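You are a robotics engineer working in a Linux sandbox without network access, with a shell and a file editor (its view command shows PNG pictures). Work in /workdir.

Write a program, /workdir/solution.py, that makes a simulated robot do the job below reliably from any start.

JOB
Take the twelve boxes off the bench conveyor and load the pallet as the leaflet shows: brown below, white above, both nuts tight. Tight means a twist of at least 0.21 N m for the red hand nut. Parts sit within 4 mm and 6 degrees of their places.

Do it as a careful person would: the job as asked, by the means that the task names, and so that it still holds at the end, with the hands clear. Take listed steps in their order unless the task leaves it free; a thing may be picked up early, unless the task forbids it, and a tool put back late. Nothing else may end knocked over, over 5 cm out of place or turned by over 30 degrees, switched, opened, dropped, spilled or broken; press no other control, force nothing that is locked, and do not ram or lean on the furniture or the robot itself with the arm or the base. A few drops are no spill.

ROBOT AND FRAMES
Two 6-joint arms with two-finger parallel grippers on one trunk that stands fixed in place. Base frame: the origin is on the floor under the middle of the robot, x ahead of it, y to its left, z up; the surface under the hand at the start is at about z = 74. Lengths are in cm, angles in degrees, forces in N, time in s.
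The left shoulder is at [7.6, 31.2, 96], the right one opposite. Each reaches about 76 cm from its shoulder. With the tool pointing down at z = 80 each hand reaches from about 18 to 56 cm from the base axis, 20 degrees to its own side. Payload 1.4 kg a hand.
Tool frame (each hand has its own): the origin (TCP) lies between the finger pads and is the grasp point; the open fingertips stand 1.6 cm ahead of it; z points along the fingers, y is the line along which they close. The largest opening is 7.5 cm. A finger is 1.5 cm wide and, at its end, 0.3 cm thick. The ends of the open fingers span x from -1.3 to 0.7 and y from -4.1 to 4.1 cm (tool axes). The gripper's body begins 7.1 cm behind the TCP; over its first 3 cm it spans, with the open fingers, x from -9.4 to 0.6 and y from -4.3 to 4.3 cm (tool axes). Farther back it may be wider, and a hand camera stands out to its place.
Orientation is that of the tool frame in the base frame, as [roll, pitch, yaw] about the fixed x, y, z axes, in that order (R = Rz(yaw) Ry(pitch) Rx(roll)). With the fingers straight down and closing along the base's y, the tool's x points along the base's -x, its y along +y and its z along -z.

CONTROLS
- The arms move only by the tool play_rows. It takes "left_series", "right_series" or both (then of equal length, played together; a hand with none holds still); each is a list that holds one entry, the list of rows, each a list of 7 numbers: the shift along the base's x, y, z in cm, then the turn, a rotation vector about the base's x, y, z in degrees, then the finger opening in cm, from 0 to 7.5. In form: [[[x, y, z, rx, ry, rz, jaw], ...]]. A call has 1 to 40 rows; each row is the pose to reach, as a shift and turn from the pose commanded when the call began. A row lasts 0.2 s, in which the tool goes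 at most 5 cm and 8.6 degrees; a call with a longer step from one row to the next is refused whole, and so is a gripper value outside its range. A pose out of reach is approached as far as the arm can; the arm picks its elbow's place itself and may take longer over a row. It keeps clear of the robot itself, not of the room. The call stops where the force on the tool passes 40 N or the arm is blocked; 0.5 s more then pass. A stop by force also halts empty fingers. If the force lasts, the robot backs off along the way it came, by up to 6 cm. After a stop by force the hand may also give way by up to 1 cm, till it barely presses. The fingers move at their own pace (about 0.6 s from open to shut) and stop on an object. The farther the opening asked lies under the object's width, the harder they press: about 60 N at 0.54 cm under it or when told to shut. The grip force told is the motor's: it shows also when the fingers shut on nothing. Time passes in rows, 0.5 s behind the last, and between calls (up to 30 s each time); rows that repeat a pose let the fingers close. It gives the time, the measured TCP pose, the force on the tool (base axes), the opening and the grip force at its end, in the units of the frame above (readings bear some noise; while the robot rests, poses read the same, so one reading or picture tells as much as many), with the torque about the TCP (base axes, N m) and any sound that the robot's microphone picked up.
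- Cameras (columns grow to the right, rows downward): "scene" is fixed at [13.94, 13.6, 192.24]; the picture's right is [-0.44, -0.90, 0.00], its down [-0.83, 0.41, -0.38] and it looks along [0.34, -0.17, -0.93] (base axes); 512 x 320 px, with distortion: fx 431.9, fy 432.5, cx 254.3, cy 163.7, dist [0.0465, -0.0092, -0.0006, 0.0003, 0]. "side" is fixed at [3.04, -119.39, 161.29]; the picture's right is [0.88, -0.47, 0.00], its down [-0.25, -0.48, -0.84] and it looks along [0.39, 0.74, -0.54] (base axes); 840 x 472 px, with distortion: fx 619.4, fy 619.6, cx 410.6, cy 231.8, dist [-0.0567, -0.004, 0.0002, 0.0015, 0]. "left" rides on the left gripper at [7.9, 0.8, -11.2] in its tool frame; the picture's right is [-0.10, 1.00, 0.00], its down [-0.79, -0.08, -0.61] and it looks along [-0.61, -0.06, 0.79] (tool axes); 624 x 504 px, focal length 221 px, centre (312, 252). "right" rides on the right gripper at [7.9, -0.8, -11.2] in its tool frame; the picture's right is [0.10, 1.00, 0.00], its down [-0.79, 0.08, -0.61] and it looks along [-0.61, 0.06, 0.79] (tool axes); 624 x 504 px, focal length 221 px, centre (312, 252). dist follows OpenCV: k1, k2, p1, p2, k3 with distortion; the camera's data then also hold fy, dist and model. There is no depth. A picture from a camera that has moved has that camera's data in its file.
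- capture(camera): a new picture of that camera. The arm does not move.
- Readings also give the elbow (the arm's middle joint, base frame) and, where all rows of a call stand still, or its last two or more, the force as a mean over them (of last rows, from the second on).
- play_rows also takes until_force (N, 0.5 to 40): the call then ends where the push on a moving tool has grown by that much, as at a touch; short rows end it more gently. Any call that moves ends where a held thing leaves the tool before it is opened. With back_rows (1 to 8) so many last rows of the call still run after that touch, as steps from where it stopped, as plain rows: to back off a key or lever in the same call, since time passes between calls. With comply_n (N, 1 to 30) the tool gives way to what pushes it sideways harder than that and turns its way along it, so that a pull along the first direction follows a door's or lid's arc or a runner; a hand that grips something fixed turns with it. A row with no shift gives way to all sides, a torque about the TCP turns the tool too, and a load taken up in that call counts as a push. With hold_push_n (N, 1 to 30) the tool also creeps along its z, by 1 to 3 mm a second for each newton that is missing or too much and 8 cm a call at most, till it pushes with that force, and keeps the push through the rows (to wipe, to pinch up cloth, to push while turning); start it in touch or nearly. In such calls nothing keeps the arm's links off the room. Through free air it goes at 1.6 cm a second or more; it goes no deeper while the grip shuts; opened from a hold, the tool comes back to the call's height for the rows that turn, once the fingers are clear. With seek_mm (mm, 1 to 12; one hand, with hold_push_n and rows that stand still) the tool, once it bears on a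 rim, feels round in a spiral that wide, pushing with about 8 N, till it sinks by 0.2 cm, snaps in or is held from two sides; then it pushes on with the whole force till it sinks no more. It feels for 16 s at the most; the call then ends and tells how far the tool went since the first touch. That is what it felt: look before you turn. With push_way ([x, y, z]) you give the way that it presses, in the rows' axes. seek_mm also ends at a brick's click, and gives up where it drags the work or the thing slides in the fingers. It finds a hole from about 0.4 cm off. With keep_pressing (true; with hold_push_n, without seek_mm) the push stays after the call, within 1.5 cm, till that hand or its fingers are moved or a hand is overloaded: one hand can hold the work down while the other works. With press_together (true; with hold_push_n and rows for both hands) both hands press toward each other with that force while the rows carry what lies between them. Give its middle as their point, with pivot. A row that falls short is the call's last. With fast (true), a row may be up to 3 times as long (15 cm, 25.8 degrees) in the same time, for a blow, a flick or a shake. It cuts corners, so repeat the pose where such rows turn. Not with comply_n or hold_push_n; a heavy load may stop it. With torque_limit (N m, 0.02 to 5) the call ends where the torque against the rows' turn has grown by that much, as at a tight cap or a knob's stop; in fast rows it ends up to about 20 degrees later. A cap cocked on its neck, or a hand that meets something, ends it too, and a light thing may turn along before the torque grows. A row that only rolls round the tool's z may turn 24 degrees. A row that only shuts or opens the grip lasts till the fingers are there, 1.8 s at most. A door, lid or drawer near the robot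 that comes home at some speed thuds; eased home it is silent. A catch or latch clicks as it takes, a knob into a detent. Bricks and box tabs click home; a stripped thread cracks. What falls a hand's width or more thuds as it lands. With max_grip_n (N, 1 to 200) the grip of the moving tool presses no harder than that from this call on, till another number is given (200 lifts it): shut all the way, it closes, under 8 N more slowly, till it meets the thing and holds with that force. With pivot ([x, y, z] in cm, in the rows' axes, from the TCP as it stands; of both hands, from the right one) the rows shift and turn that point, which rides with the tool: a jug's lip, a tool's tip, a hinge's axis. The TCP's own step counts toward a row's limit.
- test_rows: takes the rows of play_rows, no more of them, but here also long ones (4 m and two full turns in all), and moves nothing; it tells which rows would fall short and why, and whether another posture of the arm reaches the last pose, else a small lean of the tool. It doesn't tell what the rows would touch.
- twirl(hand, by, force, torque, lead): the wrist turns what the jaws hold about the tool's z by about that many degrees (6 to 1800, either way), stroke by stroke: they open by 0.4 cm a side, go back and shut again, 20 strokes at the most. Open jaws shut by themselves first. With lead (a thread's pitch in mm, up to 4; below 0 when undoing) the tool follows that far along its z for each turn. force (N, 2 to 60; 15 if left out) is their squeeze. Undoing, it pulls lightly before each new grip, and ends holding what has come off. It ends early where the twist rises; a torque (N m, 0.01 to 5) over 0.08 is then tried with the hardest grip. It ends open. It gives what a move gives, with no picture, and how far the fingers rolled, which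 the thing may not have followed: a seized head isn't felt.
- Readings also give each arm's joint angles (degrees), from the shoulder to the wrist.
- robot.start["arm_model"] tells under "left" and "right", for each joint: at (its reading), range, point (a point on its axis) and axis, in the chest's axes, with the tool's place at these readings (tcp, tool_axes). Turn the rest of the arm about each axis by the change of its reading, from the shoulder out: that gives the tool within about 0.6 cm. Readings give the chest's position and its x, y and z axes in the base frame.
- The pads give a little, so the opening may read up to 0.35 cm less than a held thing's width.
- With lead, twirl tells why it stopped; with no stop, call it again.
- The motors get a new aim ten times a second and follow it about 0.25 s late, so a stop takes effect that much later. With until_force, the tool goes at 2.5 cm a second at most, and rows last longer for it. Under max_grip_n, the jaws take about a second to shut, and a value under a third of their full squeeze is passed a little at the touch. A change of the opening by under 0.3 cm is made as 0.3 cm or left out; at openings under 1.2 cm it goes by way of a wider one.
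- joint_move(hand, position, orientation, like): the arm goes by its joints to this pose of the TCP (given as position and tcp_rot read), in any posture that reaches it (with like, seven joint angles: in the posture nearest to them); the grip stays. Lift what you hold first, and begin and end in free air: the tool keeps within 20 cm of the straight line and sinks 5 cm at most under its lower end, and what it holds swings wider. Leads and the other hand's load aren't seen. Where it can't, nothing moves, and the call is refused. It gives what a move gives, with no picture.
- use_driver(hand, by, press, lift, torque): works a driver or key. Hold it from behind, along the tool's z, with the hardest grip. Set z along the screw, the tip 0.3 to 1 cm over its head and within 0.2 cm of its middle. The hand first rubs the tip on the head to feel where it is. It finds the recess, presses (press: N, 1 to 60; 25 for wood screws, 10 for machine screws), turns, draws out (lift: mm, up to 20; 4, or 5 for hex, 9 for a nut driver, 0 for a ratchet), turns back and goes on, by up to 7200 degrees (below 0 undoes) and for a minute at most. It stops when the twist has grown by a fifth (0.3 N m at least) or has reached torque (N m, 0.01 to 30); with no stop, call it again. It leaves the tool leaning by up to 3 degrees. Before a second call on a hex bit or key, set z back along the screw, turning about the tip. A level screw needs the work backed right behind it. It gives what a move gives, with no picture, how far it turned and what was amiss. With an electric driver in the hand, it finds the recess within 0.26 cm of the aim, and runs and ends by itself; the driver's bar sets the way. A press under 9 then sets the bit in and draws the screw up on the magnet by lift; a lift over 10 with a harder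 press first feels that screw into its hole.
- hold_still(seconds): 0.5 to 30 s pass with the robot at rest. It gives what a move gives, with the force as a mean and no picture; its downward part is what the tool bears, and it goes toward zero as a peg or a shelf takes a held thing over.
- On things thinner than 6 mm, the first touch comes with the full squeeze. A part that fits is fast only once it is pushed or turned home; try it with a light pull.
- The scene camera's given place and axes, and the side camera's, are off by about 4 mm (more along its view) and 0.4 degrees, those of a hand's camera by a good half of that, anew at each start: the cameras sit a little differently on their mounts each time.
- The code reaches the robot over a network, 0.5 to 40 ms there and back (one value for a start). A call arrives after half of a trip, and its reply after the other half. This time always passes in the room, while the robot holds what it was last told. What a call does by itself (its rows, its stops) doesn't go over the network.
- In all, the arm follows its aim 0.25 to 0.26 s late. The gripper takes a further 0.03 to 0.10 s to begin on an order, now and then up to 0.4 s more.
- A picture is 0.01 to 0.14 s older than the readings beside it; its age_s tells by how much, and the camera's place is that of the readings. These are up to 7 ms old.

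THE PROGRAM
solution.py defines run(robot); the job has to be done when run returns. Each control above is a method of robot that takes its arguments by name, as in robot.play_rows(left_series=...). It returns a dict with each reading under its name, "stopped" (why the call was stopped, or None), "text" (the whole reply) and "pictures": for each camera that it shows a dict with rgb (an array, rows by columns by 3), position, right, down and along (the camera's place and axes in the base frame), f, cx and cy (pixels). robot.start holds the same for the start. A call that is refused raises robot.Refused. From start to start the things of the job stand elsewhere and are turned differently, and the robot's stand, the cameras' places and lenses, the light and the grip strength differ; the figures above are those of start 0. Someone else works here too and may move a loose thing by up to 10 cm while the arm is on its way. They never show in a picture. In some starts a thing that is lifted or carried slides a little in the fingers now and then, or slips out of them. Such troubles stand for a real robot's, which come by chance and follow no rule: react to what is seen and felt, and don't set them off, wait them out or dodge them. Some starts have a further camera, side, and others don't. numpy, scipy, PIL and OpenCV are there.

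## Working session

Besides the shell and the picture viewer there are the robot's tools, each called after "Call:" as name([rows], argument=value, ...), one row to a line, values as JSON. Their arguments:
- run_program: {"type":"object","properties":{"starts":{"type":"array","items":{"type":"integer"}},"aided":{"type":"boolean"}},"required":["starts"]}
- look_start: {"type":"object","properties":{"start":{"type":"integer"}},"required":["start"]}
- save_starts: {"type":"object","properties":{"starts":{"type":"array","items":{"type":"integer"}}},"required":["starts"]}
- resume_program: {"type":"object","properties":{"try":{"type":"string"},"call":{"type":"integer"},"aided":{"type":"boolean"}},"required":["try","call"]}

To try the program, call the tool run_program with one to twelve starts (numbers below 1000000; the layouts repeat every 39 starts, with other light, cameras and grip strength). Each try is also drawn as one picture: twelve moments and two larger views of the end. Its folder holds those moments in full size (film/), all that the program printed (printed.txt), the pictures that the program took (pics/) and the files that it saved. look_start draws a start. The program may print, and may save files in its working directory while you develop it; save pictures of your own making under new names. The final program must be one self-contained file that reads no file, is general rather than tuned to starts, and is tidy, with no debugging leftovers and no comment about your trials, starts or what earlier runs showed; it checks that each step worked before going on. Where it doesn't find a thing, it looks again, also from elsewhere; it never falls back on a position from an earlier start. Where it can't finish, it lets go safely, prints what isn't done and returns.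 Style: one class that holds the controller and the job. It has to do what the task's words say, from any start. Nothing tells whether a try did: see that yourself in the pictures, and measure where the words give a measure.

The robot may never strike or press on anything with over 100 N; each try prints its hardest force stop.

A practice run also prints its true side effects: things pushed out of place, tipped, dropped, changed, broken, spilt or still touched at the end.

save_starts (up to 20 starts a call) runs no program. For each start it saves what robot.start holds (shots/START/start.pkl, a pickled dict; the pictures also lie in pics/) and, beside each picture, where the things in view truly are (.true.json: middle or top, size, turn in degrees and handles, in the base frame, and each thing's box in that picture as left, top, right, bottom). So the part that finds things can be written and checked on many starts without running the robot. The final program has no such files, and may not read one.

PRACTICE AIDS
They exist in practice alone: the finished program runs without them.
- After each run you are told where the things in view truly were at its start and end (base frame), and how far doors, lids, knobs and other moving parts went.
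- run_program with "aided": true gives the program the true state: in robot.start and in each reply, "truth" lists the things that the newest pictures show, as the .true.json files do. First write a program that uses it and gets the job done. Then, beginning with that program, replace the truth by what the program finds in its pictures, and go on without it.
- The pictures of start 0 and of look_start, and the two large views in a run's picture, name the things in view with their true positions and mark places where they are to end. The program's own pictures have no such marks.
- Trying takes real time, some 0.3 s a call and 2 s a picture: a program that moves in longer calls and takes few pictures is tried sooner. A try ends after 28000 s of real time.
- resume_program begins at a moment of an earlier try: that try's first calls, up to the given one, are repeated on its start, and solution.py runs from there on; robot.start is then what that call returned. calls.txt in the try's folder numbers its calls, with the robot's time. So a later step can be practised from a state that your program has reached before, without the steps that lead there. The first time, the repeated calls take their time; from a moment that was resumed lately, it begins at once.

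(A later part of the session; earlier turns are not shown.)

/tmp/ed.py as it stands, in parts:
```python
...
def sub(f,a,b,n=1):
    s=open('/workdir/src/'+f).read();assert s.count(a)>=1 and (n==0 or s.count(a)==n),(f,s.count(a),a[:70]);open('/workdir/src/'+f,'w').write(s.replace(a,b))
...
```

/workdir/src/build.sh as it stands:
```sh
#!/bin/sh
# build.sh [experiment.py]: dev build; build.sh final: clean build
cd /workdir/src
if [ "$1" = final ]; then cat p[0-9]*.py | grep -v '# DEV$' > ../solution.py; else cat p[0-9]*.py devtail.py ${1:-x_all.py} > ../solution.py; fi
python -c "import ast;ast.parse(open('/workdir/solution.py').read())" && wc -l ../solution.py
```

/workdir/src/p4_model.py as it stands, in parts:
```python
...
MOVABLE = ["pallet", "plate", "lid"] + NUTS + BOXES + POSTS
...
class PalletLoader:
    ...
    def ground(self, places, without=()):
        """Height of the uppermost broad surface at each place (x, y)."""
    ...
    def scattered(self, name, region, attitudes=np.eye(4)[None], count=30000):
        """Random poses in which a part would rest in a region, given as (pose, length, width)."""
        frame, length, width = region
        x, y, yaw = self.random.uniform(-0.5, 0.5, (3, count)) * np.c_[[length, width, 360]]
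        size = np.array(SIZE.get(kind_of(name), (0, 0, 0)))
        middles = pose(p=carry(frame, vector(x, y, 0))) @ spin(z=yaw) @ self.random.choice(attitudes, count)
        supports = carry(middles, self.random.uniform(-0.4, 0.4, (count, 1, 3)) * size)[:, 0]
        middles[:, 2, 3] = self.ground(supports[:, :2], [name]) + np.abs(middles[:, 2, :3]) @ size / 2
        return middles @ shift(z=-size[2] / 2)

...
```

```bash
cd /workdir/src; cat p7_hands.py p8_pallet.py p9_job.py devtail.py x2.py
```

```text
    # ---- finding things

    def search_views(self):
        """Pictures to search in: from above with the arms away, then from one lookout after another."""
        for hand in SIDE:
            self.park(hand)
        yield self.snap("scene")
        for hand in SIDE:
            for point in carry(self.world("bench") @ inverse(shift(*FURNITURE["bench"])), np.array(LOOKOUTS[hand])):
                with suppress(RuntimeError):
                    view = self.peer_at(hand, point)
                    yield self.snap("scene")
                    yield view

    def find(self, names):
        """Find those of these parts whose place is not known."""
        views = self.search_views()
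        while missing := [name for name in names if name not in self.parts]:
            view = next(views, None)
            if view is None:
                raise RuntimeError("not found: " + ", ".join(missing))
            for name in missing:
                fit = self.search(view, name)  # DEV
                say('  search', view.frame, name, fit, self.world(name)[:3, 2:].T.ravel() if fit else '') if len(missing) < 17 or not fit else None; continue  # DEV
                self.search(view, name)

    def examine(self, *names):
        """Take a close look at these parts, and make sure where they are."""
        point = np.mean([carry(self.world(name), hull_points(kind_of(name))).mean(0) for name in names], 0)
        hand = min(SIDE, key=lambda hand: norm(point - SHOULDER[hand]))
        self.confirm(self.peer_at(hand, point), *names)

    def take_stock(self):
        """Check from above that the loose parts are where the model has them, and find the others."""
        loose = [name for name in MOVABLE if name not in self.stowed]
        for name, fit in self.track(next(self.search_views())).items():
            if name in loose and fit < FAIR:
                self.forget(name)
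        lost = [name for name in loose if name not in self.parts]
        self.find(lost)
        for name in lost:
            self.examine(name)

    def look(self, hand):
        """Correct the model by a picture of a hand's camera. If nothing fits, the arm's errors are to blame."""
        def in_line(verdicts):
            fits = [fit > FAIR for name, fit in verdicts.items() if self.parent[name] in (None, "rack")]
            return len(fits) < 3 or np.mean(fits) > 0.5

        view, before = self.snap(hand), self.remembered()
        view.verdicts = self.track(view)
        if not in_line(view.verdicts):
            self.recall(before)
            self.doubt((hand, "offset"), np.array(JOINT_ERRORS["offset"]) / 2)
            view.verdicts = self.track(view)
            say('  REALIGN', in_line(view.verdicts))  # DEV
            if not in_line(view.verdicts):
                self.recall(before)
                raise RuntimeError(f"the {hand} camera does not see what it should")
        return view

    def confirm(self, view, *names):
        """Make sure by a hand camera's picture where these parts are."""
        hand = self.parent[view.frame]
        say('  look', {n: np.round([view.fit[n][0], view.verdicts.get(n, -1)], 2).tolist() for n in names if n in view.fit}, 'bad', [n for n in view.verdicts if view.verdicts[n] < FAIR])  # DEV
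        for name in names:
            fit, needed = view.verdicts.get(name, GOOD), FAIR
            T = self.world(name)  # DEV
            if self.parent[name] == hand:
                slides = self.random.normal(size=(14, 6)) * SLID * np.linspace(0, 3, 14)[:, None] ** 0.5
                poses, needed = self.world(hand) @ moved(np.eye(4), slides) @ self.local[name], POOR
                if fit < GOOD:
                    fit = self.best_fit(view, name, poses, SLID, hand) or fit
            elif name in self.parent.values():
                needed = POOR
            elif fit < CLEAR:
                fit = self.search(view, name) or fit
            say('  REFIT', name, fit, difference(T, self.world(name))) if fit != view.verdicts.get(name, GOOD) else None  # DEV
            if fit < needed * 0.8 ** self.misses[name]:    # what keeps turning up again is just hard to see
                self.misses[name] += 1
                if needed == FAIR:
                    self.forget(name)
                raise RuntimeError(f"{name} is not where it was")

    # ---- picking and placing

    def close_on(self, hand, name, width):
        """Shut the fingers, wait till they press steadily, and make sure that they have met something."""
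        reply = self.play(hand, self.posture(hand), jaw=0, hold=2, max_grip_n=GRIP_FORCE[kind_of(name)])
        for _ in range(8):
            before = self.opening[hand]
            if reply[hand + "_gripper_force"] > 20 and before < width + 0.03:
                break
            reply = self.robot.hold_still(seconds=0.6)
            self.take_reply(reply, [])
            if reply[hand + "_gripper_force"] > 15 and self.opening[hand] > before - 0.03:
                break
        say('  closed', self.opening[hand], reply[hand + "_gripper_force"])  # DEV
        if self.opening[hand] < width - 0.6:
            raise RuntimeError(f"the fingers missed {name}")

    def let_go(self, hand, opening):
        """Ease off, open the fingers and draw them clear."""
        self.glide(hand, self.world(hand), free=False)
        self.trim[hand] = self.trim[hand].clip(-0.3, 0.3)
        self.glide(hand, self.world(hand), jaw=opening, hold=1, free=False)
        name = self.load(hand)
        if name:
            self.put(name, self.world(name), SET_DOWN)
        self.glide(hand, backed(self.world(hand), HOVER), pace=1.2, hold=1)

    def come_over(self, hand, name, approach, opening):
        """Hover over a part and look. Tells whether the part lies as it did when the approach was planned."""
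        self.park(OTHER[hand])
        planned = self.world(name) @ approach
        self.travel(hand, backed(planned, HOVER), opening)
        self.doubt(name, JOSTLED)
        self.confirm(self.look(hand), name)
        return norm(difference(planned, self.world(name) @ approach) * (1, 1, 1, 0.15, 0.15, 0.15)) < 1

    def reach_down(self, hand, target):
        """Lower the hovering hand, and make sure that nothing was in its way."""
        self.glide(hand, backed(target, HOVER - 0.5), target)
        say('  at grip', difference(target, self.world(hand)))  # DEV
        if norm(difference(target, self.world(hand))[:3]) > 0.3:
            self.glide(hand, target)
        if norm(difference(target, self.world(hand))[:3]) > 0.7:
            raise RuntimeError(f"something is in the way of the {hand} fingers")

    def pick(self, move):
        """Take up the part over which the hand hovers, and see how it sits in the fingers."""
        hand, name = move.hand, move.name
        target = self.world(name) @ move.approach
        self.reach_down(hand, target)
        self.close_on(hand, name, move.width)
        as_it_stood = inverse(self.world(hand)) @ self.world(name)
        # Closing squares the part with the fingers and centres it between them.
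        miss = difference(np.eye(4), inverse(target) @ self.world(hand)) * (1, 0, 1, 0, 1, 0)
        self.put(name, self.world(hand) @ inverse(move.grip @ moved(np.eye(4), miss)), IN_GRIP, hand)
        self.glide(hand, backed(target, HOVER), hold=1)
        if self.opening[hand] > move.width + 0.3:
            self.put(name, self.world(hand) @ as_it_stood, STRAYED, hand)
        was = self.local[name]  # DEV
        self.confirm(self.look(hand), name)
        say('  lifted', self.opening[hand], 'in hand', difference(was, self.local[name]), 'trim', self.trim[hand])  # DEV

    def place(self, hand, name, seat):
        held = Record(tools=inverse(self.local[name])[None], width=np.array([self.opening[hand]]))
        (cost,), (turn,), (opening,) = self.place_costs(hand, name, held, seat)
        if np.isinf(cost):
            raise RuntimeError(f"{name} cannot be placed as it is held")
        say('  place', cost, difference(np.eye(4), turn), opening)  # DEV

        def aim(height, x=0, y=0):
            return shift(x, y, height) @ self.world(seat.parent) @ seat.local @ turn @ inverse(self.local[name])

        def offset():
            return difference(self.world(seat.parent) @ seat.local @ turn, self.world(name))

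        self.travel(hand, aim(seat.entry + 1.5))
        for attempt in range(12):
            self.doubt(name, np.array(SLID) / 2)
            was = self.local[name]  # DEV
            self.confirm(self.look(hand), name, *["pallet"] * bool(seat.parent))
            say('  hover', offset(), 'slid', difference(was, self.local[name]))  # DEV
            if seat.entry:
                self.settle(hand, aim(seat.entry + 0.6), 0.25 if name in BOXES else 0.15)
                say('  settled', offset())  # DEV
            self.glide(hand, aim(seat.entry - 1), pace=0.5, free=False)
            say('  down', offset())  # DEV
            if offset()[2] > max(0.15, seat.entry - 0.4) and seat.entry:
                angles = np.arange(14) + self.random.uniform(0, 7)
                radii = np.r_[np.linspace(0.15, 0.5, 13), 0]
                self.glide(hand, *aim(seat.entry - 1, radii * np.cos(angles), radii * np.sin(angles)), free=False)
                say('  wiggled', offset())  # DEV
            if offset()[2] < max(0.15, seat.entry - 0.4) or not seat.entry:
                break
            self.glide(hand, aim(seat.entry + 0.8), hold=1)
            self.doubt(seat.parent, JOSTLED)
        else:
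            raise RuntimeError(f"{name} does not go in")
        if seat.entry > 1:
            self.glide(hand, aim(-1), free=False)
            say('  home', offset())  # DEV
        self.let_go(hand, opening)
        if seat.parent:
            self.doubt(seat.parent, JOSTLED)
        self.put(name, self.world(seat.parent) @ seat.local, SET_DOWN, seat.parent)
        self.confirm(self.look(hand), name)

    def sits(self, name, seat):
        """Whether a part is seen to be in a seat."""
        T = self.world(name)
        off = difference(nearest(self.world(seat.parent) @ seat.local @ symmetries(kind_of(name)), T), T)
        self.off = off if norm(off[:3]) < 3 else getattr(self, 'off', None)  # DEV
        return norm(off[:2]) < 0.36 and abs(off[2]) < 0.25 and norm(off[3:5 if name in NUTS else 6]) < 5

    # ---- getting out of trouble

    def put_down(self, hand):
        """Set what a hand holds on a free spot nearby."""
        name = self.load(hand)
        tools = self.free_spots(name) @ inverse(self.local[name])
        cost, opening = self.stances(hand, tools, shift(z=HOVER) @ tools, np.full(len(tools), self.opening[hand]),
                                     self.solids([name]))
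        if not np.isfinite(cost).any():
            raise RuntimeError(f"there is no room to put {name} down")
        k = (cost + norm(tools[:, :3, 3] - self.world(hand)[:3, 3], axis=1) / 5).argmin()
        self.travel(hand, shift(z=HOVER) @ tools[k])
        self.glide(hand, shift(z=-1) @ tools[k], pace=0.5, free=False)
        self.let_go(hand, opening[k])
        self.doubt(name, STRAYED)

    def withdraw(self, hand):
        """Get a hand out of whatever it was doing, empty it and park it."""
        self.trim[hand] = np.zeros(6)
        if self.load(hand) and self.opening[hand] < EMPTY:
            self.forget(self.load(hand))
        if not self.load(hand) and not self.jaw[hand]:
            self.let_go(hand, self.opening[hand] + 1)
        for _ in range(4):
            if self.gaps(hand, self.posture(hand), self.opening[hand], self.solids([hand])) < 2:
                with suppress(RuntimeError):
                    self.glide(hand, shift(z=3) @ self.world(hand))
        if self.load(hand):
            self.put_down(hand)
        self.park(hand)

    def stand_clear(self):
        self.take_reply(self.robot.hold_still(seconds=1), [])
        for hand in SIDE:
            if not self.parked(hand):
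                self.withdraw(hand)


    # ---- shifting the pallet

    def haul(self, holds, costs, width, motion):
        """Slide the pallet. holds are tool poses on it; the fingers pinch a width there, or else push."""
        T, options = self.world("pallet"), []
        for hand in SIDE:
            cost, opening = self.stances(hand, T @ holds, backed(T @ holds, HOVER), width + 0 * costs, self.solids())
            cost += costs + self.reach_for(hand, moved(T, 1.3 * motion) @ holds)[1]
            options.append((cost.min(), hand, holds[cost.argmin()], opening[cost.argmin()]))
        cost, hand, hold, opening = min(options)
        say('HAUL', hand, motion, 'cost', cost, hold[:3, 3], hold[:3, 2], hold[:3, 1], opening)  # DEV
        if np.isinf(cost):
            raise RuntimeError("no arm can get at the pallet")
        if not self.come_over(hand, "pallet", hold, opening if width else 0):
            return
        T = self.world("pallet")
        self.reach_down(hand, T @ hold)
        if width:
            self.close_on(hand, "pallet", width)
        self.doubt("pallet", HAULED)
        for share in np.linspace(0.1, 1.2, 12).clip(0, 1):    # each step makes up for what the joints gave
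            before = self.world(hand)
            self.glide(hand, moved(T, share * motion) @ hold, pace=2)
            self.local["pallet"] = shift(*difference(before, self.world(hand))[:2]) @ self.local["pallet"]
            say('  haul', share, difference(moved(T, share * motion) @ hold, self.world(hand)), 'trim', self.trim[hand], self.opening[hand])  # DEV
        self.trim[hand] = np.zeros(6)
        self.let_go(hand, opening)
        self.take_stock()
        say('  hauled', difference(T, self.world("pallet")))  # DEV

    def draw_up_pallet(self):
        """Draw the empty pallet up by a corner socket, if its far side is hard to reach."""
        holds = np.array([shift(*socket, DECK + 0.7) @ spin(z=yaw) @ spin(x=pitch) @ spin(y=tilt) @ FINGERTIPS_DOWN
                          for socket, yaw, pitch, tilt in product(SOCKETS, (0, 180), range(-36, 37, 4), (-8, 0, 8))])
        motions = np.array([(-x, 0, 0, 0, 0, turn) for x in np.arange(0, 14, 0.5) for turn in (0, -4, 4, -9, 9)])
        for _ in range(6):
            T = self.world("pallet")
            goals = moved(T, motions)
            gaps = clearance(carry(goals, hull_points("pallet")), 0, self.solids(["pallet", "bench"] + NUTS))
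            beyond = carry(goals, np.c_[SOCKETS, np.zeros(4)])[..., 0].max(1) - EASY_REACH
            cost = beyond.clip(0) + np.abs(motions) @ np.full(6, 0.15) + 1.2 * motions.any(1)
            k = np.where(gaps >= min(gaps[0], 1.5), cost, np.inf).argmin()
            if k == 0:
                return
            lane = [("pallet", shift(0, y) @ P) for P in (T, shift(-3) @ goals[k]) for y in (-2, 2)]
            in_the_way = [name for name in NUTS
                          if clearance(self.world(name)[None, :3, 3], NUT[0] / 2, self.solids(self.parts, lane)) < 0.5]
            if in_the_way:
                self.carry_out(self.move_aside(in_the_way[0], keep_clear=lane))
            else:
                self.haul(holds, 40 * (1 + holds[:, 2, 2]), 2.6, motions[k])

    def push_back_pallet(self):
        """Push the loaded pallet back to where it stood, low down in the middle of its front."""
        spots = [(-9, 0, 1.2), (-8.4, -2.4, 3.6), (-8.4, 2.4, 3.6)]    # the runner's end; the boxes above the rack
        holds = np.array([spin(z=side) @ shift(*spot) @ spin(z=yaw) @ spin(y=-lean) @ spin(z=roll) @ FINGERTIPS_DOWN
                          for side, spot, yaw, lean, roll in
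                          product((-90, 90), spots, range(-30, 31, 15), range(30, 61, 5), (-90, -70, 70, 90))])
        for _ in range(6):
            T = self.world("pallet")
            way = difference(T, self.home) * (1, 1, 0, 0, 0, 0)
            if norm(way) < 3 or way[0] < 0.7 * norm(way):
                return
            off_centre = np.cross((holds @ shift(z=FINGER[0][0]))[:, :3, 3] @ T[:3, :3].T, way[:3])[:, 2] / norm(way)
            self.haul(holds, 1.5 * np.abs(off_centre) - 12 * holds[:, 2, 2], 0, way * min(1 + 1 / norm(way), 8 / norm(way)))
        raise RuntimeError("the pallet does not slide back")

    # ---- the job

    def survey(self):
        """Find everything on the bench, and learn the arms' errors from pictures of it."""
        if "rack" not in self.parts:
            self.put("bench", shift(50, 0, BENCH_TOP + ROD_TOP + 1), 0.1)    # stay above whatever may stand there
            for hand in SIDE:
                self.park(hand)
            self.put("bench", shift(54, -18, BENCH_TOP), 0.1)
            self.find(["rack"])
        self.find(MOVABLE)
        for hand in SIDE:
            for point in carry(self.world("rack"), np.array(LOOKOUTS[hand][:2])):
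                self.peer_at(hand, point)
        view = next(self.search_views())
        drawing = self.draw(view)
        loose = np.append(np.isin(self.parts, MOVABLE), False)[drawing.owner][drawing.ids[::2, ::2]]
        self.home, self.backdrop = self.world("pallet"), view.rgb * (view.clear & ~loose)[..., None]

    def seats(self, parent, places, height, entry):
        """Seats on the pallet or the plate, the farthest first. entry is the height at which their guides begin."""
        T = self.world(parent)
        return [Record(parent=parent, local=shift(*place, height), entry=entry)
                for place in sorted(places, key=lambda place: -(T[:2, :2] @ place) @ (1, 0.1))]

    def carry_out(self, move):
        """Make a planned move, unless a closer look shows that the part lies otherwise."""
        if np.isinf(move.cost):
            raise RuntimeError("a part is in the way and cannot be moved")
        say('MOVE', move.hand, move.name, self.world(move.name)[:2, 3], '->', move.seat.parent, move.seat.local[:2, 3], 'cost', move.cost, 'grip', move.grip[:3, 3], move.grip[:3, 2], 'pitch', norm(difference(move.grip, move.approach)[3:]), 'open', move.opening)  # DEV
        if self.come_over(move.hand, move.name, move.approach, move.opening) and not self.sits(move.name, move.seat):
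            self.pick(move)
            self.place(move.hand, move.name, move.seat)
            say('  sits', self.sits(move.name, move.seat), self.off)  # DEV

    def stow(self, names, *where):
        """Carry out a step of the leaflet: bring these parts into their seats, and look them over."""
        checked = False
        for _ in range(3 * len(names) + 6):
            seats = self.seats(*where)
            sitting = np.array([[self.sits(name, seat) for seat in seats] for name in names])
            loose = [name for name, row in zip(names, sitting) if not row.any()]
            if loose:
                on_pallet = [name for name in loose if self.over_pallet(name)]
                self.carry_out(self.next_move(on_pallet or loose, seats[sitting.any(0).argmin()]))
            elif not checked:
                for name in names:
                    self.put(name, self.world(name), SET_DOWN, seats[0].parent)
                self.examine(*names)
            else:
                self.stowed += names
                return
            checked = not loose
        raise RuntimeError(f"a {kind_of(names[0])} part does not stay in its seat")

    def over_pallet(self, name):
        points = carry(inverse(self.world("pallet")) @ self.world(name), hull_points(kind_of(name)))
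        return (np.abs(points[:, :2]) < np.array(SIZE["pallet"][:2]) / 2).all(1).any()

    def persist(self, step, *arguments):
        """Carry out a step. After trouble, stand clear, look at everything and go on. Tells whether it worked."""
        for attempt in range(8):
            try:
                if attempt:
                    self.stand_clear()
                if attempt and self.home is not None:
                    self.take_stock()
                step(*arguments)
                return True
            except (RuntimeError, self.robot.Refused) as trouble:
                print("Trouble:", trouble)
        return False

    def steps(self):
        return [("survey the bench", self.survey),
                ("bring the pallet within reach", self.draw_up_pallet),
                ("load the brown boxes", self.stow, BOXES[:6], "pallet", POCKETS, DECK, POCKET_DEPTH),
                ("lay the plate on", self.stow, ["plate"], "pallet", [(0, 0)], PLATE_LEVEL, ROD_TOP - PLATE_LEVEL),
                ("load the white boxes", self.stow, BOXES[6:], "plate", POCKETS, SIZE["plate"][2], POCKET_DEPTH),
                ("set the corner posts", self.stow, POSTS, "pallet", SOCKETS, DECK, SOCKET_DEPTH),
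                ("lay the lid on", self.stow, ["lid"], "pallet", [(0, 0)], LID_LEVEL, ROD_TOP - LID_LEVEL),
                ("put the pallet back", self.push_back_pallet),
                ("clear the hands", self.stand_clear)]

    def work(self, steps):
        while steps and self.persist(*steps[0][1:]):
            say('DONE', steps[0][0])  # DEV
            del steps[0]
        if steps:
            print("Not done:", "; ".join(step[0] for step in steps))
            with suppress(RuntimeError, self.robot.Refused):
                self.stand_clear()


def run(robot):
    loader = PalletLoader(robot)
    loader.work(loader.steps())


import pickle as _pk, time as _time, copy as _copy, traceback as _tb
np.set_printoptions(precision=2, suppress=True, linewidth=200)
LOG, TXT, NOW = [], [], dict(t=0, n=0, reply=None)
def say(*a): TXT.append(f"{NOW['t']:.0f} #{NOW['n']} " + ' '.join(str(np.round(x, 2)) if isinstance(x, (float, np.ndarray)) else str(x) for x in a))
_print = print
def print(*a): say('PRINT', *a); _print(f"{NOW['t']:.0f}s", *a)
class Spy:
    def __init__(s, robot): s.r, s.start, s.Refused = robot, robot.start, robot.Refused; NOW['reply'] = robot.start; NOW['t'] = robot.start.get('time', 0)
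    def __getattr__(s, name):
        def call(**kw):
            r = getattr(s.r, name)(**kw); NOW['n'] += 1
            if name == 'capture':
                st = {k: _copy.deepcopy(v) for k, v in vars(s.owner).items() if k != 'robot'}
                p = dict(r['pictures'][kw['camera']]); p['rgb'] = cv2.imencode('.png', p['rgb'][:340])[1]
                LOG.append(dict(kind='pic', cam=kw['camera'], pic=p, state=st, truth=r.get('truth'), t=NOW['t'], n=NOW['n']))
            else:
                NOW['t'], NOW['reply'] = r['time'], r
                LOG.append(dict(kind='move', name=name, kw=kw, reply={k: v for k, v in r.items() if k != 'pictures'}, t=NOW['t'], n=NOW['n']))
                extra = [l for l in r['text'].split('\n') if not l.startswith(('time', 'left_', 'right_', 'chest')) and 'joints allow' not in l]
                if extra: say('ROBOT', extra)
            return r
        return call
def dev_run(robot, job):
    spy = Spy(robot); L = spy.owner = PalletLoader(spy); t0 = _time.time()
    try: job(L)
    except Exception as e: print(repr(e), [(f.name, f.lineno) for f in _tb.extract_tb(e.__traceback__)][2:])
    _print('wall', round(_time.time() - t0), 'cpu', round(_time.process_time()))
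    open('log.txt', 'w').write('\n'.join(TXT) + '\n'); _pk.dump(LOG, open('log.pkl', 'wb'))
def job(L):
    L.work(L.steps()); L.snap('scene')
def run(robot): dev_run(robot, job)
```

```bash
cd /workdir/w; cat dev.py ed.py lg rp.py rz.py t21.py t22.py
```

```text
import sys,glob,pickle,time,json,types
import numpy as np,cv2
np.set_printoptions(precision=2,suppress=True,linewidth=200)
from view import sheet,zoom,pics,load
S=types.ModuleType('sol')
open('/tmp/sol_all.py','w').write(''.join(open(f).read() for f in sorted(glob.glob('/workdir/src/p[0-9]*.py'))))
exec(compile(open('/tmp/sol_all.py').read(),'/tmp/sol_all.py','exec'),S.__dict__)
globals().update({k:v for k,v in S.__dict__.items() if not k.startswith('__')})
class Still:
    class Refused(Exception): pass
    def __init__(s,start): s.start=start;s.pics=start.get('pictures')
    def capture(s,camera): return dict(pictures=s.pics)
def truth(s): return list({(t['name'],tuple(t['centre'])):t for f in glob.glob(f'/workdir/shots/{s}/pics/000_*.true.json') for t in json.load(open(f))['things']}.values())
def overlay(view,k=1.5,gamma=.7):
    im=(255*(cv2.resize(view.rgb,None,fx=k,fy=k,interpolation=cv2.INTER_CUBIC).clip(0,255)/255)**gamma).astype(np.uint8)
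    m=cv2.resize(view.clear.astype(np.uint8),None,fx=k,fy=k);im[cv2.morphologyEx(m,cv2.MORPH_GRADIENT,np.ones((2,2)))>0]=(0,0,255)
    for n,(c,a,col,uv,w) in getattr(view,'fit',{}).items():
        for p,x in zip(uv,w): cv2.circle(im,tuple(np.rint((p*k+(k-1)/2)*16).astype(int).tolist()),12,(0,255,0) if x>.4 else (255,0,255),-1,cv2.LINE_AA,4)
    return im
def fits(v): return ' '.join(f"{n.replace(' box ','').replace(' ','')}:{c}/{a:.2f}/{col:.2f}".replace('0.','.') for n,(c,a,col,_,_) in getattr(v,'fit',{}).items())
def runlog(d): return pickle.load(open(glob.glob(f'/workdir/runs/{d}/log.pkl')[0],'rb'))
def shots(d): return [e for e in runlog(d) if e['kind']=='pic']
def picture(e): return {e['cam']:dict(e['pic'],rgb=cv2.imdecode(e['pic']['rgb'],1))}
def restore(e):
    import copy
    L=PalletLoader.__new__(PalletLoader);L.__dict__.update(dict(backdrop=None,misses=Counter())|copy.deepcopy(e["state"]));L.robot=Still(dict(pictures=picture(e)));return L
import re
def sub(f,a,b,n=1):
    s=open('/workdir/src/'+f).read();assert s.count(a)>=1 and (n==0 or s.count(a)==n),(f,s.count(a),a[:70]);open('/workdir/src/'+f,'w').write(s.replace(a,b))
def fn(f,name,new):
    "replace function/method `name` in file f"
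    s=open('/workdir/src/'+f).read();m=re.search(r'^( *)def '+name+r'\(',s,re.M);assert m,name
    ind=m.group(1);e=re.search(r'\n\n+(?= {0,%d}[^ \n])'%len(ind),s[m.start():])
    end=m.start()+e.start() if e else len(s.rstrip('\n'))
    open('/workdir/src/'+f,'w').write(s[:m.start()]+new.strip('\n')+s[end:] if new else s[:m.start()]+s[end:].lstrip('\n'))
#!/bin/sh
# lg RUN [n]: tail of log
sed 's/brown box /b/g; s/white box /w/g; s/\.0,/,/g; s/   */ /g; s/\[ /[/g; s/ \]/]/g; s/\([[ -]\)0\./\1./g' /workdir/runs/$1/log.txt | cut -c1-${3:-190} | tail -${2:-8}
# replay pictures of a run with the present tracker: rp.py RUN n1 n2 ... (call numbers; or a-b range)
from dev import *
S.say=lambda *a:0
d=sys.argv[1];want=[]
for a in sys.argv[2:]:
    if '-' in a: x,y=map(int,a.split('-'));want+=range(x,y+1)
    else: want.append(int(a))
ims=[];lab=[]
for e in shots(d):
    if e['n'] in want:
        L=restore(e);v=L.snap(e['cam']);r=L.track(v);print(e['n'],e['cam'],fits(v));ims.append(overlay(v,1));lab.append(f"#{e['n']} {e['cam']}")
sheet(ims,3 if len(ims)>4 else 2,labels=lab)
# rz.py K RUN:n[:x0,y0,x1,y1] ... zoomed overlays
from dev import *
S.say=lambda *a:0
k=float(sys.argv[1]);ims=[];lab=[]
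for a in sys.argv[2:]:
    d,n,*b=a.split(':');b=[int(int(x)*k) for x in (b[0] if b else '220,100,420,330').split(',')]
    e=[e for e in shots(d) if e['n']==int(n)][0]
    L=restore(e);v=L.snap(e['cam']);r=L.track(v);print(e['n'],e['cam'],fits(v));ims.append(overlay(v,k)[b[1]:b[3],b[0]:b[2]]);lab.append(a)
sheet(ims,min(len(ims),int(2000/ims[0].shape[1])),labels=lab)
# initial scene search vs truth
from dev import *
S.say=lambda *a:0
ims=[]
for d in sys.argv[1:]:
    sh=shots(d);e=sh[1];tr=e['truth'];out=[]
    for rep in range(2):
      L=restore(e);v=L.snap('scene')
      if rep: L.random=np.random.default_rng(5)
      for n in MOVABLE[:17]:
        f=L.search(v,n)
        if not f: out.append(n+' missing');continue
        if n in BOXES:
            err=min(norm(L.world(n)[:2,3]-t['centre'][:2]) for t in tr if t['name'].startswith(n[:5]))
            if err>1.6 or v.scores[0]<.6 or f<.48: out.append(f"{n} err{err:.1f} s{v.scores} f{f:.2f} {L.world(n)[:3,3]}")
      if not rep: ims.append(overlay(v,2))
    print(d,out)
sheet(ims[:2],2)
from dev import *
S.say=lambda *a:print(*[np.round(x,2) if isinstance(x,(float,np.floating)) else x for x in a])
sh=shots('015_start72');g=lambda n:[e for e in sh if e['n']==n][0]
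L=restore(sh[2]);L.robot.pics=picture(sh[1]);L.joints=restore(sh[1]).joints;L.correct(np.zeros(len(L.covariance)));view=L.snap('scene');drawing=L.draw(view)
loose = np.append(np.isin(L.parts, MOVABLE), False)[drawing.owner][drawing.ids[::2, ::2]];bd=view.rgb*(view.clear&~loose)[...,None];ims=[]
for k in range(3):
    L=restore(g(108));L.random=np.random.default_rng(k);L.backdrop=bd;v=L.snap('scene');t=time.time();L.search(v,'brown box 4');T=L.world('brown box 4');L.track(v);ims.append(overlay(v,3)[500:950,400:900])
    L=restore(g(110));L.random=np.random.default_rng(k);L.put('brown box 4',T,FOUND);v=L.look('left')
    try: L.confirm(v,'brown box 4')
    except RuntimeError as e: print(e)
    L.track(v);ims.append(overlay(v,2)[200:650,:560]);print(time.time()-t)
sheet(ims,4)
```

```bash
cd /workdir/w; python - <<'E'
from ed import *
sub('p4_model.py','''        middles[:, 2, 3] = self.ground(supports[:, :2], [name]) + np.abs(middles[:, 2, :3]) @ size / 2
''','''        without = [name] if name in self.local else MOVABLE    # at first no part lies on another
        middles[:, 2, 3] = self.ground(supports[:, :2], without) + np.abs(middles[:, 2, :3]) @ size / 2
''')
E
python t21.py 015_start39 015_start42 015_start65 015_start72 015_start59; cd ../src; ./build.sh x2.py
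```

```text
015_start39 []
015_start42 []
015_start65 []
015_start72 []
015_start59 ['white box 6 err1.6 s[0.74 0.68 0.62] f0.52 [54.8  17.31 78.72]']
1727 ../solution.py
```

Call:
run_program(starts=[4,10,26,59], aided=true)

```text
start 4: the program ran to its end; ended at 726 s after 408 calls; force stops 0; side effects: none; picture: runs/016_start4/film.png
truly, at the start (base frame, cm): transit pallet middle [45.4, -15.4, 81.8], turned -85.0 degrees; brown coupon box middle [23.1, 23.7, 81.7], turned -92.0 degrees; white coupon box middle [29.3, 22.9, 81.7], turned -93.0 degrees; white coupon box middle [35.1, 23.1, 81.7], turned -89.0 degrees; brown coupon box middle [41.9, 23.0, 81.7], turned -97.0 degrees; white coupon box middle [47.9, 23.1, 81.7], turned -89.0 degrees; brown coupon box middle [54.3, 22.8, 81.7], turned -91.0 degrees; white coupon box middle [22.6, 11.7, 81.7], turned -88.0 degrees; brown coupon box middle [28.7, 11.2, 81.7], turned -89.0 degrees; brown coupon box middle [35.0, 10.8, 81.7], turned -93.0 degrees; white coupon box middle [42.2, 10.8, 81.7], turned -97.0 degrees; brown coupon box middle [47.9, 11.2, 81.7], turned -90.0 degrees; white coupon box middle [53.4, 11.2, 81.7], turned -93.0 degrees; layer plate middle [28.0, -50.1, 75.8], turned -87.0 degrees; corner post middle [24.0, -2.7, 80.2], turned -90.0 degrees; corner post middle [24.0, -7.9, 80.2], turned -90.0 degrees
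truly, at the end (base frame, cm): transit pallet middle [45.4, -15.3, 81.8], turned -85.0 degrees; brown coupon box middle [39.4, -9.6, 78.9], turned -85.0 degrees; white coupon box middle [39.3, -9.5, 84.7], turned -85.0 degrees; white coupon box middle [51.5, -20.9, 84.7], turned -85.0 degrees; brown coupon box middle [40.4, -22.0, 78.9], turned -84.0 degrees; white coupon box middle [44.9, -9.1, 84.7], turned -85.0 degrees; brown coupon box middle [45.0, -9.3, 78.9], turned -85.0 degrees; white coupon box middle [40.2, -21.8, 84.7], turned -85.0 degrees; brown coupon box middle [51.6, -20.8, 78.9], turned -85.0 degrees; brown coupon box middle [50.5, -8.8, 78.9], turned -85.0 degrees; white coupon box middle [50.5, -8.6, 84.7], turned -85.0 degrees; brown coupon box middle [46.0, -21.4, 78.9], turned -85.0 degrees; white coupon box middle [46.0, -21.4, 84.7], turned -85.0 degrees; layer plate middle [45.3, -15.2, 83.4], turned -85.0 degrees; corner post middle [50.9, -1.9, 81.9], turned -85.0 degrees; corner post middle [39.9, -28.7, 81.9], turned -175.0 degrees
wall 1029 cpu 133

start 10: the program ran to its end; ended at 921 s after 489 calls; force stops 0; side effects: none; picture: runs/016_start10/film.png
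truly, at the start (base frame, cm): transit pallet middle [53.6, -15.4, 81.8], turned -85.0 degrees; brown coupon box middle [33.0, 22.4, 81.7], turned -95.0 degrees; white coupon box middle [38.7, 23.0, 81.7], turned -89.0 degrees; white coupon box middle [45.4, 23.0, 81.7], turned -88.0 degrees; brown coupon box middle [52.1, 22.8, 81.7], turned -95.0 degrees; white coupon box middle [57.9, 23.1, 81.7], turned -89.0 degrees; brown coupon box middle [65.7, 23.0, 81.7], turned -90.0 degrees; white coupon box middle [31.7, 8.9, 81.9], turned 95.0 degrees; brown coupon box middle [38.7, 11.2, 81.7], turned -89.0 degrees; brown coupon box middle [44.2, 11.4, 81.7], turned -89.0 degrees; white coupon box middle [51.8, 9.7, 81.9], turned 83.0 degrees; brown coupon box middle [57.9, 11.2, 81.7], turned -90.0 degrees; white coupon box middle [65.6, 10.1, 81.7], turned -91.0 degrees; layer plate middle [36.8, -45.9, 75.8], turned -93.0 degrees; corner post middle [34.0, -2.7, 80.2], turned -90.0 degrees; corner post middle [34.0, -7.9, 80.2], turned -90.0 degrees
truly, at the end (base frame, cm): transit pallet middle [54.0, -14.9, 81.8], turned -84.0 degrees; brown coupon box middle [47.7, -9.5, 78.9], turned -84.0 degrees; white coupon box middle [53.4, -8.8, 84.7], turned -84.0 degrees; white coupon box middle [54.7, -21.1, 84.7], turned -84.0 degrees; brown coupon box middle [53.3, -8.8, 78.9], turned 96.0 degrees; white coupon box middle [47.8, -9.6, 84.7], turned -84.0 degrees; brown coupon box middle [49.2, -21.6, 78.9], turned 96.0 degrees; white coupon box middle [58.9, -8.4, 84.7], turned 96.0 degrees; brown coupon box middle [58.9, -8.4, 78.9], turned -84.0 degrees; brown coupon box middle [60.3, -20.6, 78.9], turned -84.0 degrees; white coupon box middle [60.0, -20.4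, 84.7], turned 96.0 degrees; brown coupon box middle [54.6, -21.1, 78.9], turned -83.0 degrees; white coupon box middle [48.9, -21.8, 84.7], turned -84.0 degrees; layer plate middle [53.9, -15.0, 83.4], turned -84.0 degrees; corner post middle [59.2, -1.4, 81.9], turned -83.0 degrees; corner post middle [61.9, -27.1, 81.9], turned -173.0 degrees
64s Trouble: nut 1 is not where it was
664s Trouble: post 1 cannot be placed as it is held
695s Trouble: post 2 cannot be placed as it is held
728s Trouble: post 1 cannot be placed as it is held
wall 1273 cpu 189

start 26: the program ran to its end; ended at 393 s after 222 calls; force stops 0; side effects: none; picture: runs/016_start26/film.png
truly, at the start (base frame, cm): transit pallet middle [61.5, -5.9, 81.8], turned -89.0 degrees; brown coupon box middle [38.0, 33.0, 81.7], turned -86.0 degrees; white coupon box middle [43.7, 33.0, 81.7], turned -89.0 degrees; white coupon box middle [50.1, 33.1, 81.7], turned -89.0 degrees; brown coupon box middle [56.5, 33.2, 81.7], turned -91.0 degrees; white coupon box middle [62.9, 33.1, 81.7], turned -89.0 degrees; brown coupon box middle [69.4, 33.1, 81.7], turned -89.0 degrees; white coupon box middle [37.3, 21.1, 81.7], turned -89.0 degrees; brown coupon box middle [44.1, 21.1, 81.7], turned -84.0 degrees; brown coupon box middle [50.0, 20.4, 81.7], turned -89.0 degrees; white coupon box middle [56.4, 21.1, 81.7], turned -102.0 degrees; brown coupon box middle [63.6, 21.0, 81.7], turned -88.0 degrees; white coupon box middle [69.3, 21.2, 81.7], turned -91.0 degrees; layer plate middle [41.6, -42.9, 75.8], turned -97.0 degrees; corner post middle [39.0, 7.3, 80.2], turned -90.0 degrees; corner post middle [39.0, 2.1, 80.2], turned -90.0 degrees
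truly, at the end (base frame, cm): transit pallet middle [51.0, -6.1, 81.8], turned -88.0 degrees; brown coupon box middle [50.9, 0.2, 78.9], turned -88.0 degrees; white coupon box middle [43.7, 33.0, 81.7], turned -89.0 degrees; white coupon box middle [50.1, 33.1, 81.7], turned -89.0 degrees; brown coupon box middle [51.2, -12.3, 78.9], turned 92.0 degrees; white coupon box middle [43.5, 47.0, 76.7], turned 177.0 degrees; brown coupon box middle [61.7, 24.9, 81.8], turned -97.0 degrees; white coupon box middle [37.3, 21.1, 81.7], turned -89.0 degrees; brown coupon box middle [56.4, 0.1, 78.9], turned -88.0 degrees; brown coupon box middle [56.9, -12.0, 78.9], turned -88.0 degrees; white coupon box middle [56.1, 21.1, 81.7], turned -100.0 degrees; brown coupon box middle [45.2, -0.1, 78.9], turned -88.0 degrees; white coupon box middle [69.4, 21.1, 81.7], turned -92.0 degrees; layer plate middle [41.6, -42.9, 75.8], turned -97.0 degrees; corner post middle [38.3, 7.3, 80.2], turned -90.0 degrees; corner post middle [38.3, 2.1, 80.2], turned -90.0 degrees
346s Trouble: the left arm was stopped: stopped in row 9 (left hand): the held thing left the tool; the commanded pose is now the measured one
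366s Trouble: no arm can bring brown box 5 to its place
378s Trouble: no arm can bring brown box 5 to its place
380s Trouble: no arm can bring brown box 5 to its place
383s Trouble: no arm can bring brown box 5 to its place
386s Trouble: no arm can bring brown box 5 to its place
388s Trouble: no arm can bring brown box 5 to its place
390s Trouble: no arm can bring brown box 5 to its place
390s Not done: load the brown boxes; lay the plate on; load the white boxes; set the corner posts; lay the lid on; put the pallet back; clear the hands
wall 500 cpu 83

start 59: the program ran to its end; ended at 947 s after 556 calls; force stops 0; side effects: none; picture: runs/016_start59/film.png
truly, at the start (base frame, cm): transit pallet middle [44.7, -8.3, 81.8], turned -93.0 degrees; brown coupon box middle [22.3, 27.9, 81.7], turned -90.0 degrees; white coupon box middle [28.7, 28.0, 81.7], turned -89.0 degrees; white coupon box middle [35.0, 28.1, 81.7], turned -78.0 degrees; brown coupon box middle [41.5, 28.2, 81.7], turned -91.0 degrees; white coupon box middle [47.9, 28.1, 81.7], turned -89.0 degrees; brown coupon box middle [55.3, 28.5, 81.7], turned -94.0 degrees; white coupon box middle [22.3, 16.0, 81.7], turned -89.0 degrees; brown coupon box middle [29.0, 15.5, 81.7], turned -95.0 degrees; brown coupon box middle [35.1, 16.2, 81.7], turned -91.0 degrees; white coupon box middle [41.9, 15.5, 81.7], turned -93.0 degrees; brown coupon box middle [47.9, 16.2, 81.7], turned -90.0 degrees; white coupon box middle [53.4, 16.5, 81.7], turned -91.0 degrees; layer plate middle [25.5, -41.3, 75.8], turned 92.0 degrees; corner post middle [24.0, 2.3, 80.2], turned -90.0 degrees; corner post middle [24.0, -2.9, 80.2], turned -90.0 degrees
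truly, at the end (base frame, cm): transit pallet middle [44.7, -8.3, 81.8], turned -93.0 degrees; brown coupon box middle [39.5, -2.0, 78.9], turned -93.0 degrees; white coupon box middle [39.5, -1.9, 84.7], turned -94.0 degrees; white coupon box middle [50.1, -14.9, 84.7], turned -93.0 degrees; brown coupon box middle [50.6, -2.4, 78.9], turned -93.0 degrees; white coupon box middle [45.0, -2.1, 84.7], turned -93.0 degrees; brown coupon box middle [44.4, -14.5, 78.9], turned 87.0 degrees; white coupon box middle [39.0, -14.1, 84.7], turned -94.0 degrees; brown coupon box middle [45.1, -2.2, 78.9], turned -93.0 degrees; brown coupon box middle [50.1, -14.8, 78.9], turned -93.0 degrees; white coupon box middle [50.9, -2.6, 84.7], turned -93.0 degrees; brown coupon box middle [38.9, -14.3, 78.9], turned -93.0 degrees; white coupon box middle [44.5, -14.4, 84.7], turned -93.0 degrees; layer plate middle [44.8, -8.3, 83.4], turned 87.0 degrees; corner post middle [51.9, 4.2, 81.9], turned -3.0 degrees; corner post middle [30.7, -24.5, 74.8], turned -93.0 degrees
670s Trouble: post 4 does not go in
842s Trouble: post 2 does not go in
876s Trouble: something is in the way of the right fingers
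889s Trouble: something is in the way of the right fingers
902s Trouble: something is in the way of the right fingers
915s Trouble: something is in the way of the right fingers
928s Trouble: something is in the way of the right fingers
941s Trouble: something is in the way of the right fingers
941s Not done: set the corner posts; lay the lid on; put the pallet back; clear the hands
wall 1500 cpu 167
```

View /workdir/runs/016_start4/film.png

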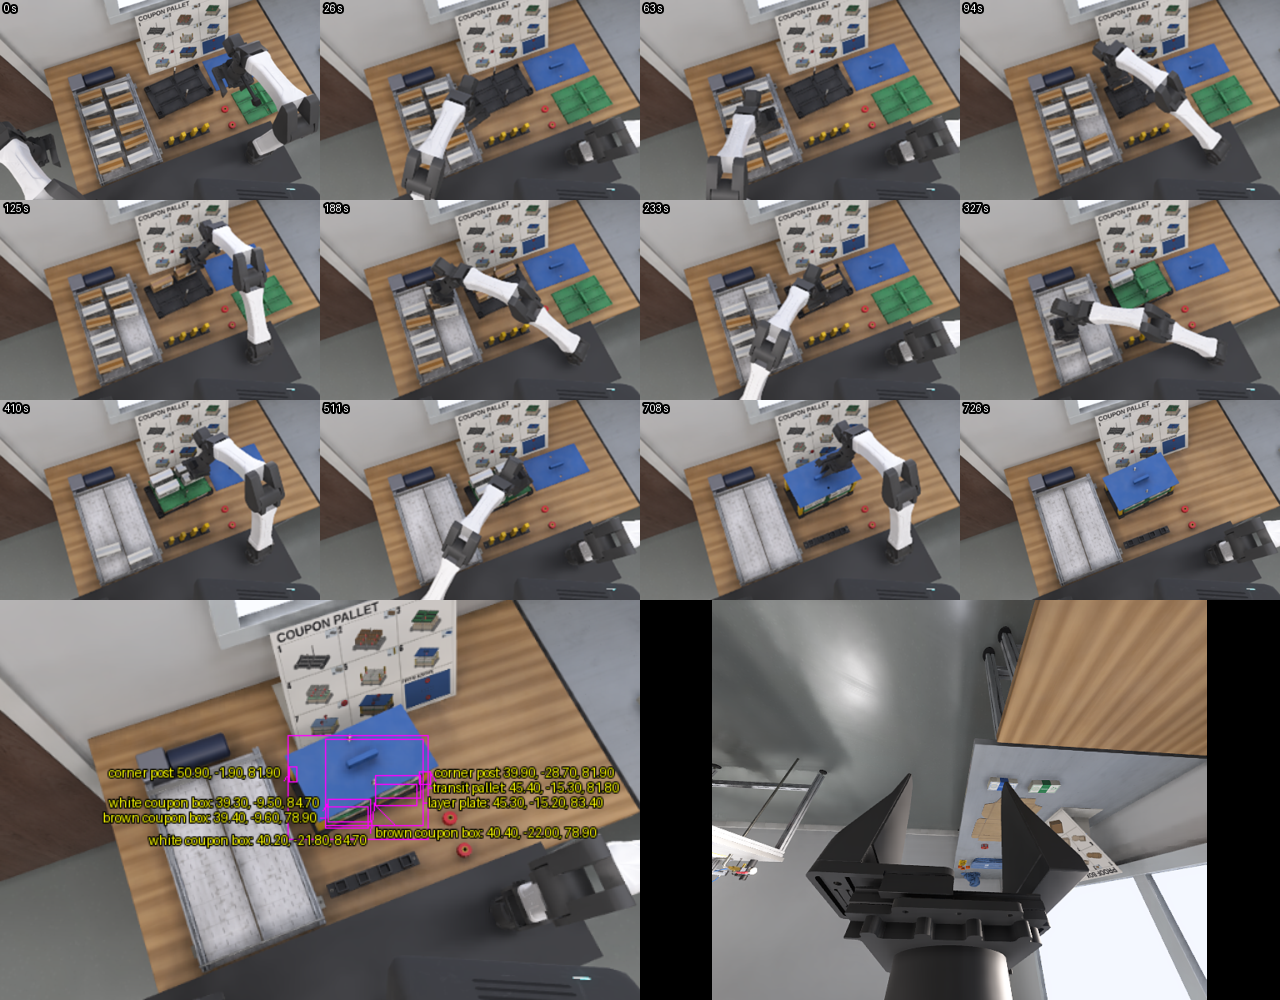

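```bash
cd /workdir/w; ./lg 016_start4 400 170 | sed -n '/DONE load the white/,$p'
```

```text
575 #320 DONE load the white boxes
575 #320 MOVE left post 1 [24.16 -1.94] -> pallet [-12.94 6.61] cost 4.7 grip [. .51 10.21] [. -.64 -.77] pitch .0 open 3.8
587 #324 look {'post 1': [74, .66]} bad []
589 #325 at grip [.01 .03 -.02 .24 .04 -.01]
590 #326 closed 1.54 32.9
592 #328 look {'post 1': [61, .67]} bad []
592 #328 lifted 1.52 in hand [-.06 .01 -.1 .02 -1.51 .05] trim [-.04 .01 -.34 .03 -.07 -.13]
592 #328 place 4.73 [. . . . . 90.] 3.72
596 #330 look {'post 1': [63, .46], 'pallet': [518, .39]} bad ['plate', 'b4']
596 #330 REFIT post 1 .46 [. . . .14 -. .]
596 #330 hover [.19 -.15 3.35 .51 -.52 .17] slid [-. -.01 .01 -.2 .64 .01]
601 #331 settled [.03 .02 2.18 .26 -.14 .05]
602 #332 down [.18 .22 .67 .15 -.14 .33]
604 #333 home [.08 -.09 .07 -.54 -.31 .18]
606 #337 look {'post 1': [75, .53]} bad ['plate']
606 #337 sits True [.05 -. .05 -.96 .01 .85]
606 #337 MOVE right post 4 [24.2 -17.57] -> pallet [12.94 6.61] cost 1.97 grip [. . 10.4] [. . -1.] pitch .0 open 3.8
618 #341 look {'post 4': [42, .68]} bad ['plate']
619 #342 at grip [-.1 -. .04 .01 -.01 -.03]
621 #343 closed 1.52 35.6
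622 #345 look {'post 4': [29, .68]} bad []
622 #345 lifted 1.52 in hand [-.07 -. .03 -.04 -.26 .] trim [-.07 .14 -.18 .09 -.1 -.15]
622 #345 place 1.78 [. . . . . .] 3.72
627 #347 look {'post 4': [10, -1], 'pallet': [7, .52]} bad ['plate']
627 #347 hover [-.15 -.23 2.52 -.32 .51 -.34] slid [.01 .01 .02 .04 -.06 .01]
628 #348 settled [.07 -.05 2.29 .09 -.15 -.02]
630 #349 down [.02 -. .7 .12 -.15 .1]
630 #350 home [.12 -.1 .01 .15 -.14 .11]
633 #354 look {'post 4': [24, .7]} bad ['plate']
633 #354 sits True [.02 .02 -.02 .01 .07 -.4]
633 #354 MOVE right post 3 [24.18 -12.37] -> pallet [-12.94 -6.61] cost 1.87 grip [. . 10.4] [. . -1.] pitch .0 open 3.8
640 #356 look {'post 3': [41, .73]} bad ['plate']
642 #357 at grip [-.01 -.06 -.09 -.14 .15 .13]
643 #358 closed 1.52 30.4
645 #360 look {'post 3': [28, .51]} bad ['plate']
645 #360 REFIT post 3 .51 [.01 -.03 .08 .16 -.04 -.]
645 #360 lifted 1.52 in hand [.12 -.02 -.14 .06 -.42 -.04] trim [.02 .08 -.2 .15 -.15 .13]
645 #360 place 1.48 [. . . . . 90.] 3.72
652 #362 look {'post 3': [9, .44]} bad ['plate']
652 #362 REFIT post 3 .59 [-.25 .02 -.53 -2.72 1.05 -.09]
652 #362 hover [-.08 -.12 2.33 -2.87 1.09 -.34] slid [-.06 .24 .62 -1.48 2.76 .07]
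654 #363 settled [.1 -. 2.12 -.28 .07 .13]
656 #364 down [-.01 -.09 .82 -.17 -.01 -.15]
656 #365 home [-.04 -.07 -.49 -.06 -.08 -.13]
660 #369 look {'post 3': [24, .58]} bad []
660 #369 sits True [-.06 .01 .01 .12 -.04 -.04]
660 #369 MOVE right post 2 [24.16 -7.16] -> pallet [12.94 -6.61] cost 1.25 grip [.11 . 10.39] [-.14 . -.99] pitch .0 open 3.8
664 #371 look {'post 2': [34, .68]} bad []
666 #372 at grip [.07 .03 .26 .07 -.13 -.03]
667 #373 closed 1.52 35.8
669 #375 look {'post 2': [23, .64]} bad []
669 #375 lifted 1.52 in hand [.01 -.01 .03 .1 -.09 -.01] trim [.07 -.21 .27 -.22 -.04 .14]
669 #375 place .7 [. . . . . .] 3.72
674 #377 look {'post 2': [16, .51], 'pallet': [40, .46]} bad ['plate']
674 #377 REFIT post 2 .51 [-.18 -.16 -.13 -.47 1.83 .08]
674 #377 hover [-.25 -.46 2.89 -.44 2.02 -.03] slid [-.17 -.2 .15 1.94 -.15 .2]
678 #378 settled [-.06 -.05 2.21 -.33 .28 -.07]
679 #379 down [-.06 -.05 .69 -.25 -.28 -.03]
680 #380 home [-.1 -.1 -.24 -.23 -.26 -.12]
683 #384 look {'post 2': [39, .72]} bad ['plate']
683 #384 sits True [. .05 .01 -.09 -.35 .02]
688 #386 look {'post 2': [8, .65], 'post 3': [38, .76], 'post 4': [47, .66]} bad ['plate']
688 #386 DONE set the corner posts
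688 #386 MOVE right lid [47.8 -45.73] -> pallet [. .] cost 4.88 grip [-.33 . 2.43] [.41 . -.91] pitch .0 open 3.4
693 #388 look {'lid': [277, .73]} bad []
695 #389 at grip [-.01 .08 -.07 .34 .06 .04]
697 #391 closed 1.36 55.5
698 #393 look {'lid': [211, .63]} bad []
698 #393 lifted 1.36 in hand [-.09 .01 -.05 -.29 .07 -.17] trim [-.03 -.24 -.94 -.08 -.49 .01]
698 #393 place .72 [. . . . . 180.] 3.56
708 #395 look {'lid': [210, .63]} bad []
708 #395 hover [.3 -.51 3.13 -2.32 -.13 .26] slid [-.01 . . .12 -. .03]
709 #396 settled [.03 -.08 2.65 -.21 .24 -.11]
710 #397 down [.06 -.1 1.3 -.12 -.41 -.]
711 #398 home [.04 .03 .17 .29 -.29 -.26]
714 #402 look {'lid': [260, .58]} bad []
714 #402 sits True [-.04 -.02 .15 .11 -.15 -.09]
719 #404 look {'lid': [357, .68]} bad ['plate', 'w1']
719 #404 DONE lay the lid on
719 #404 DONE put the pallet back
726 #407 DONE clear the hands
```

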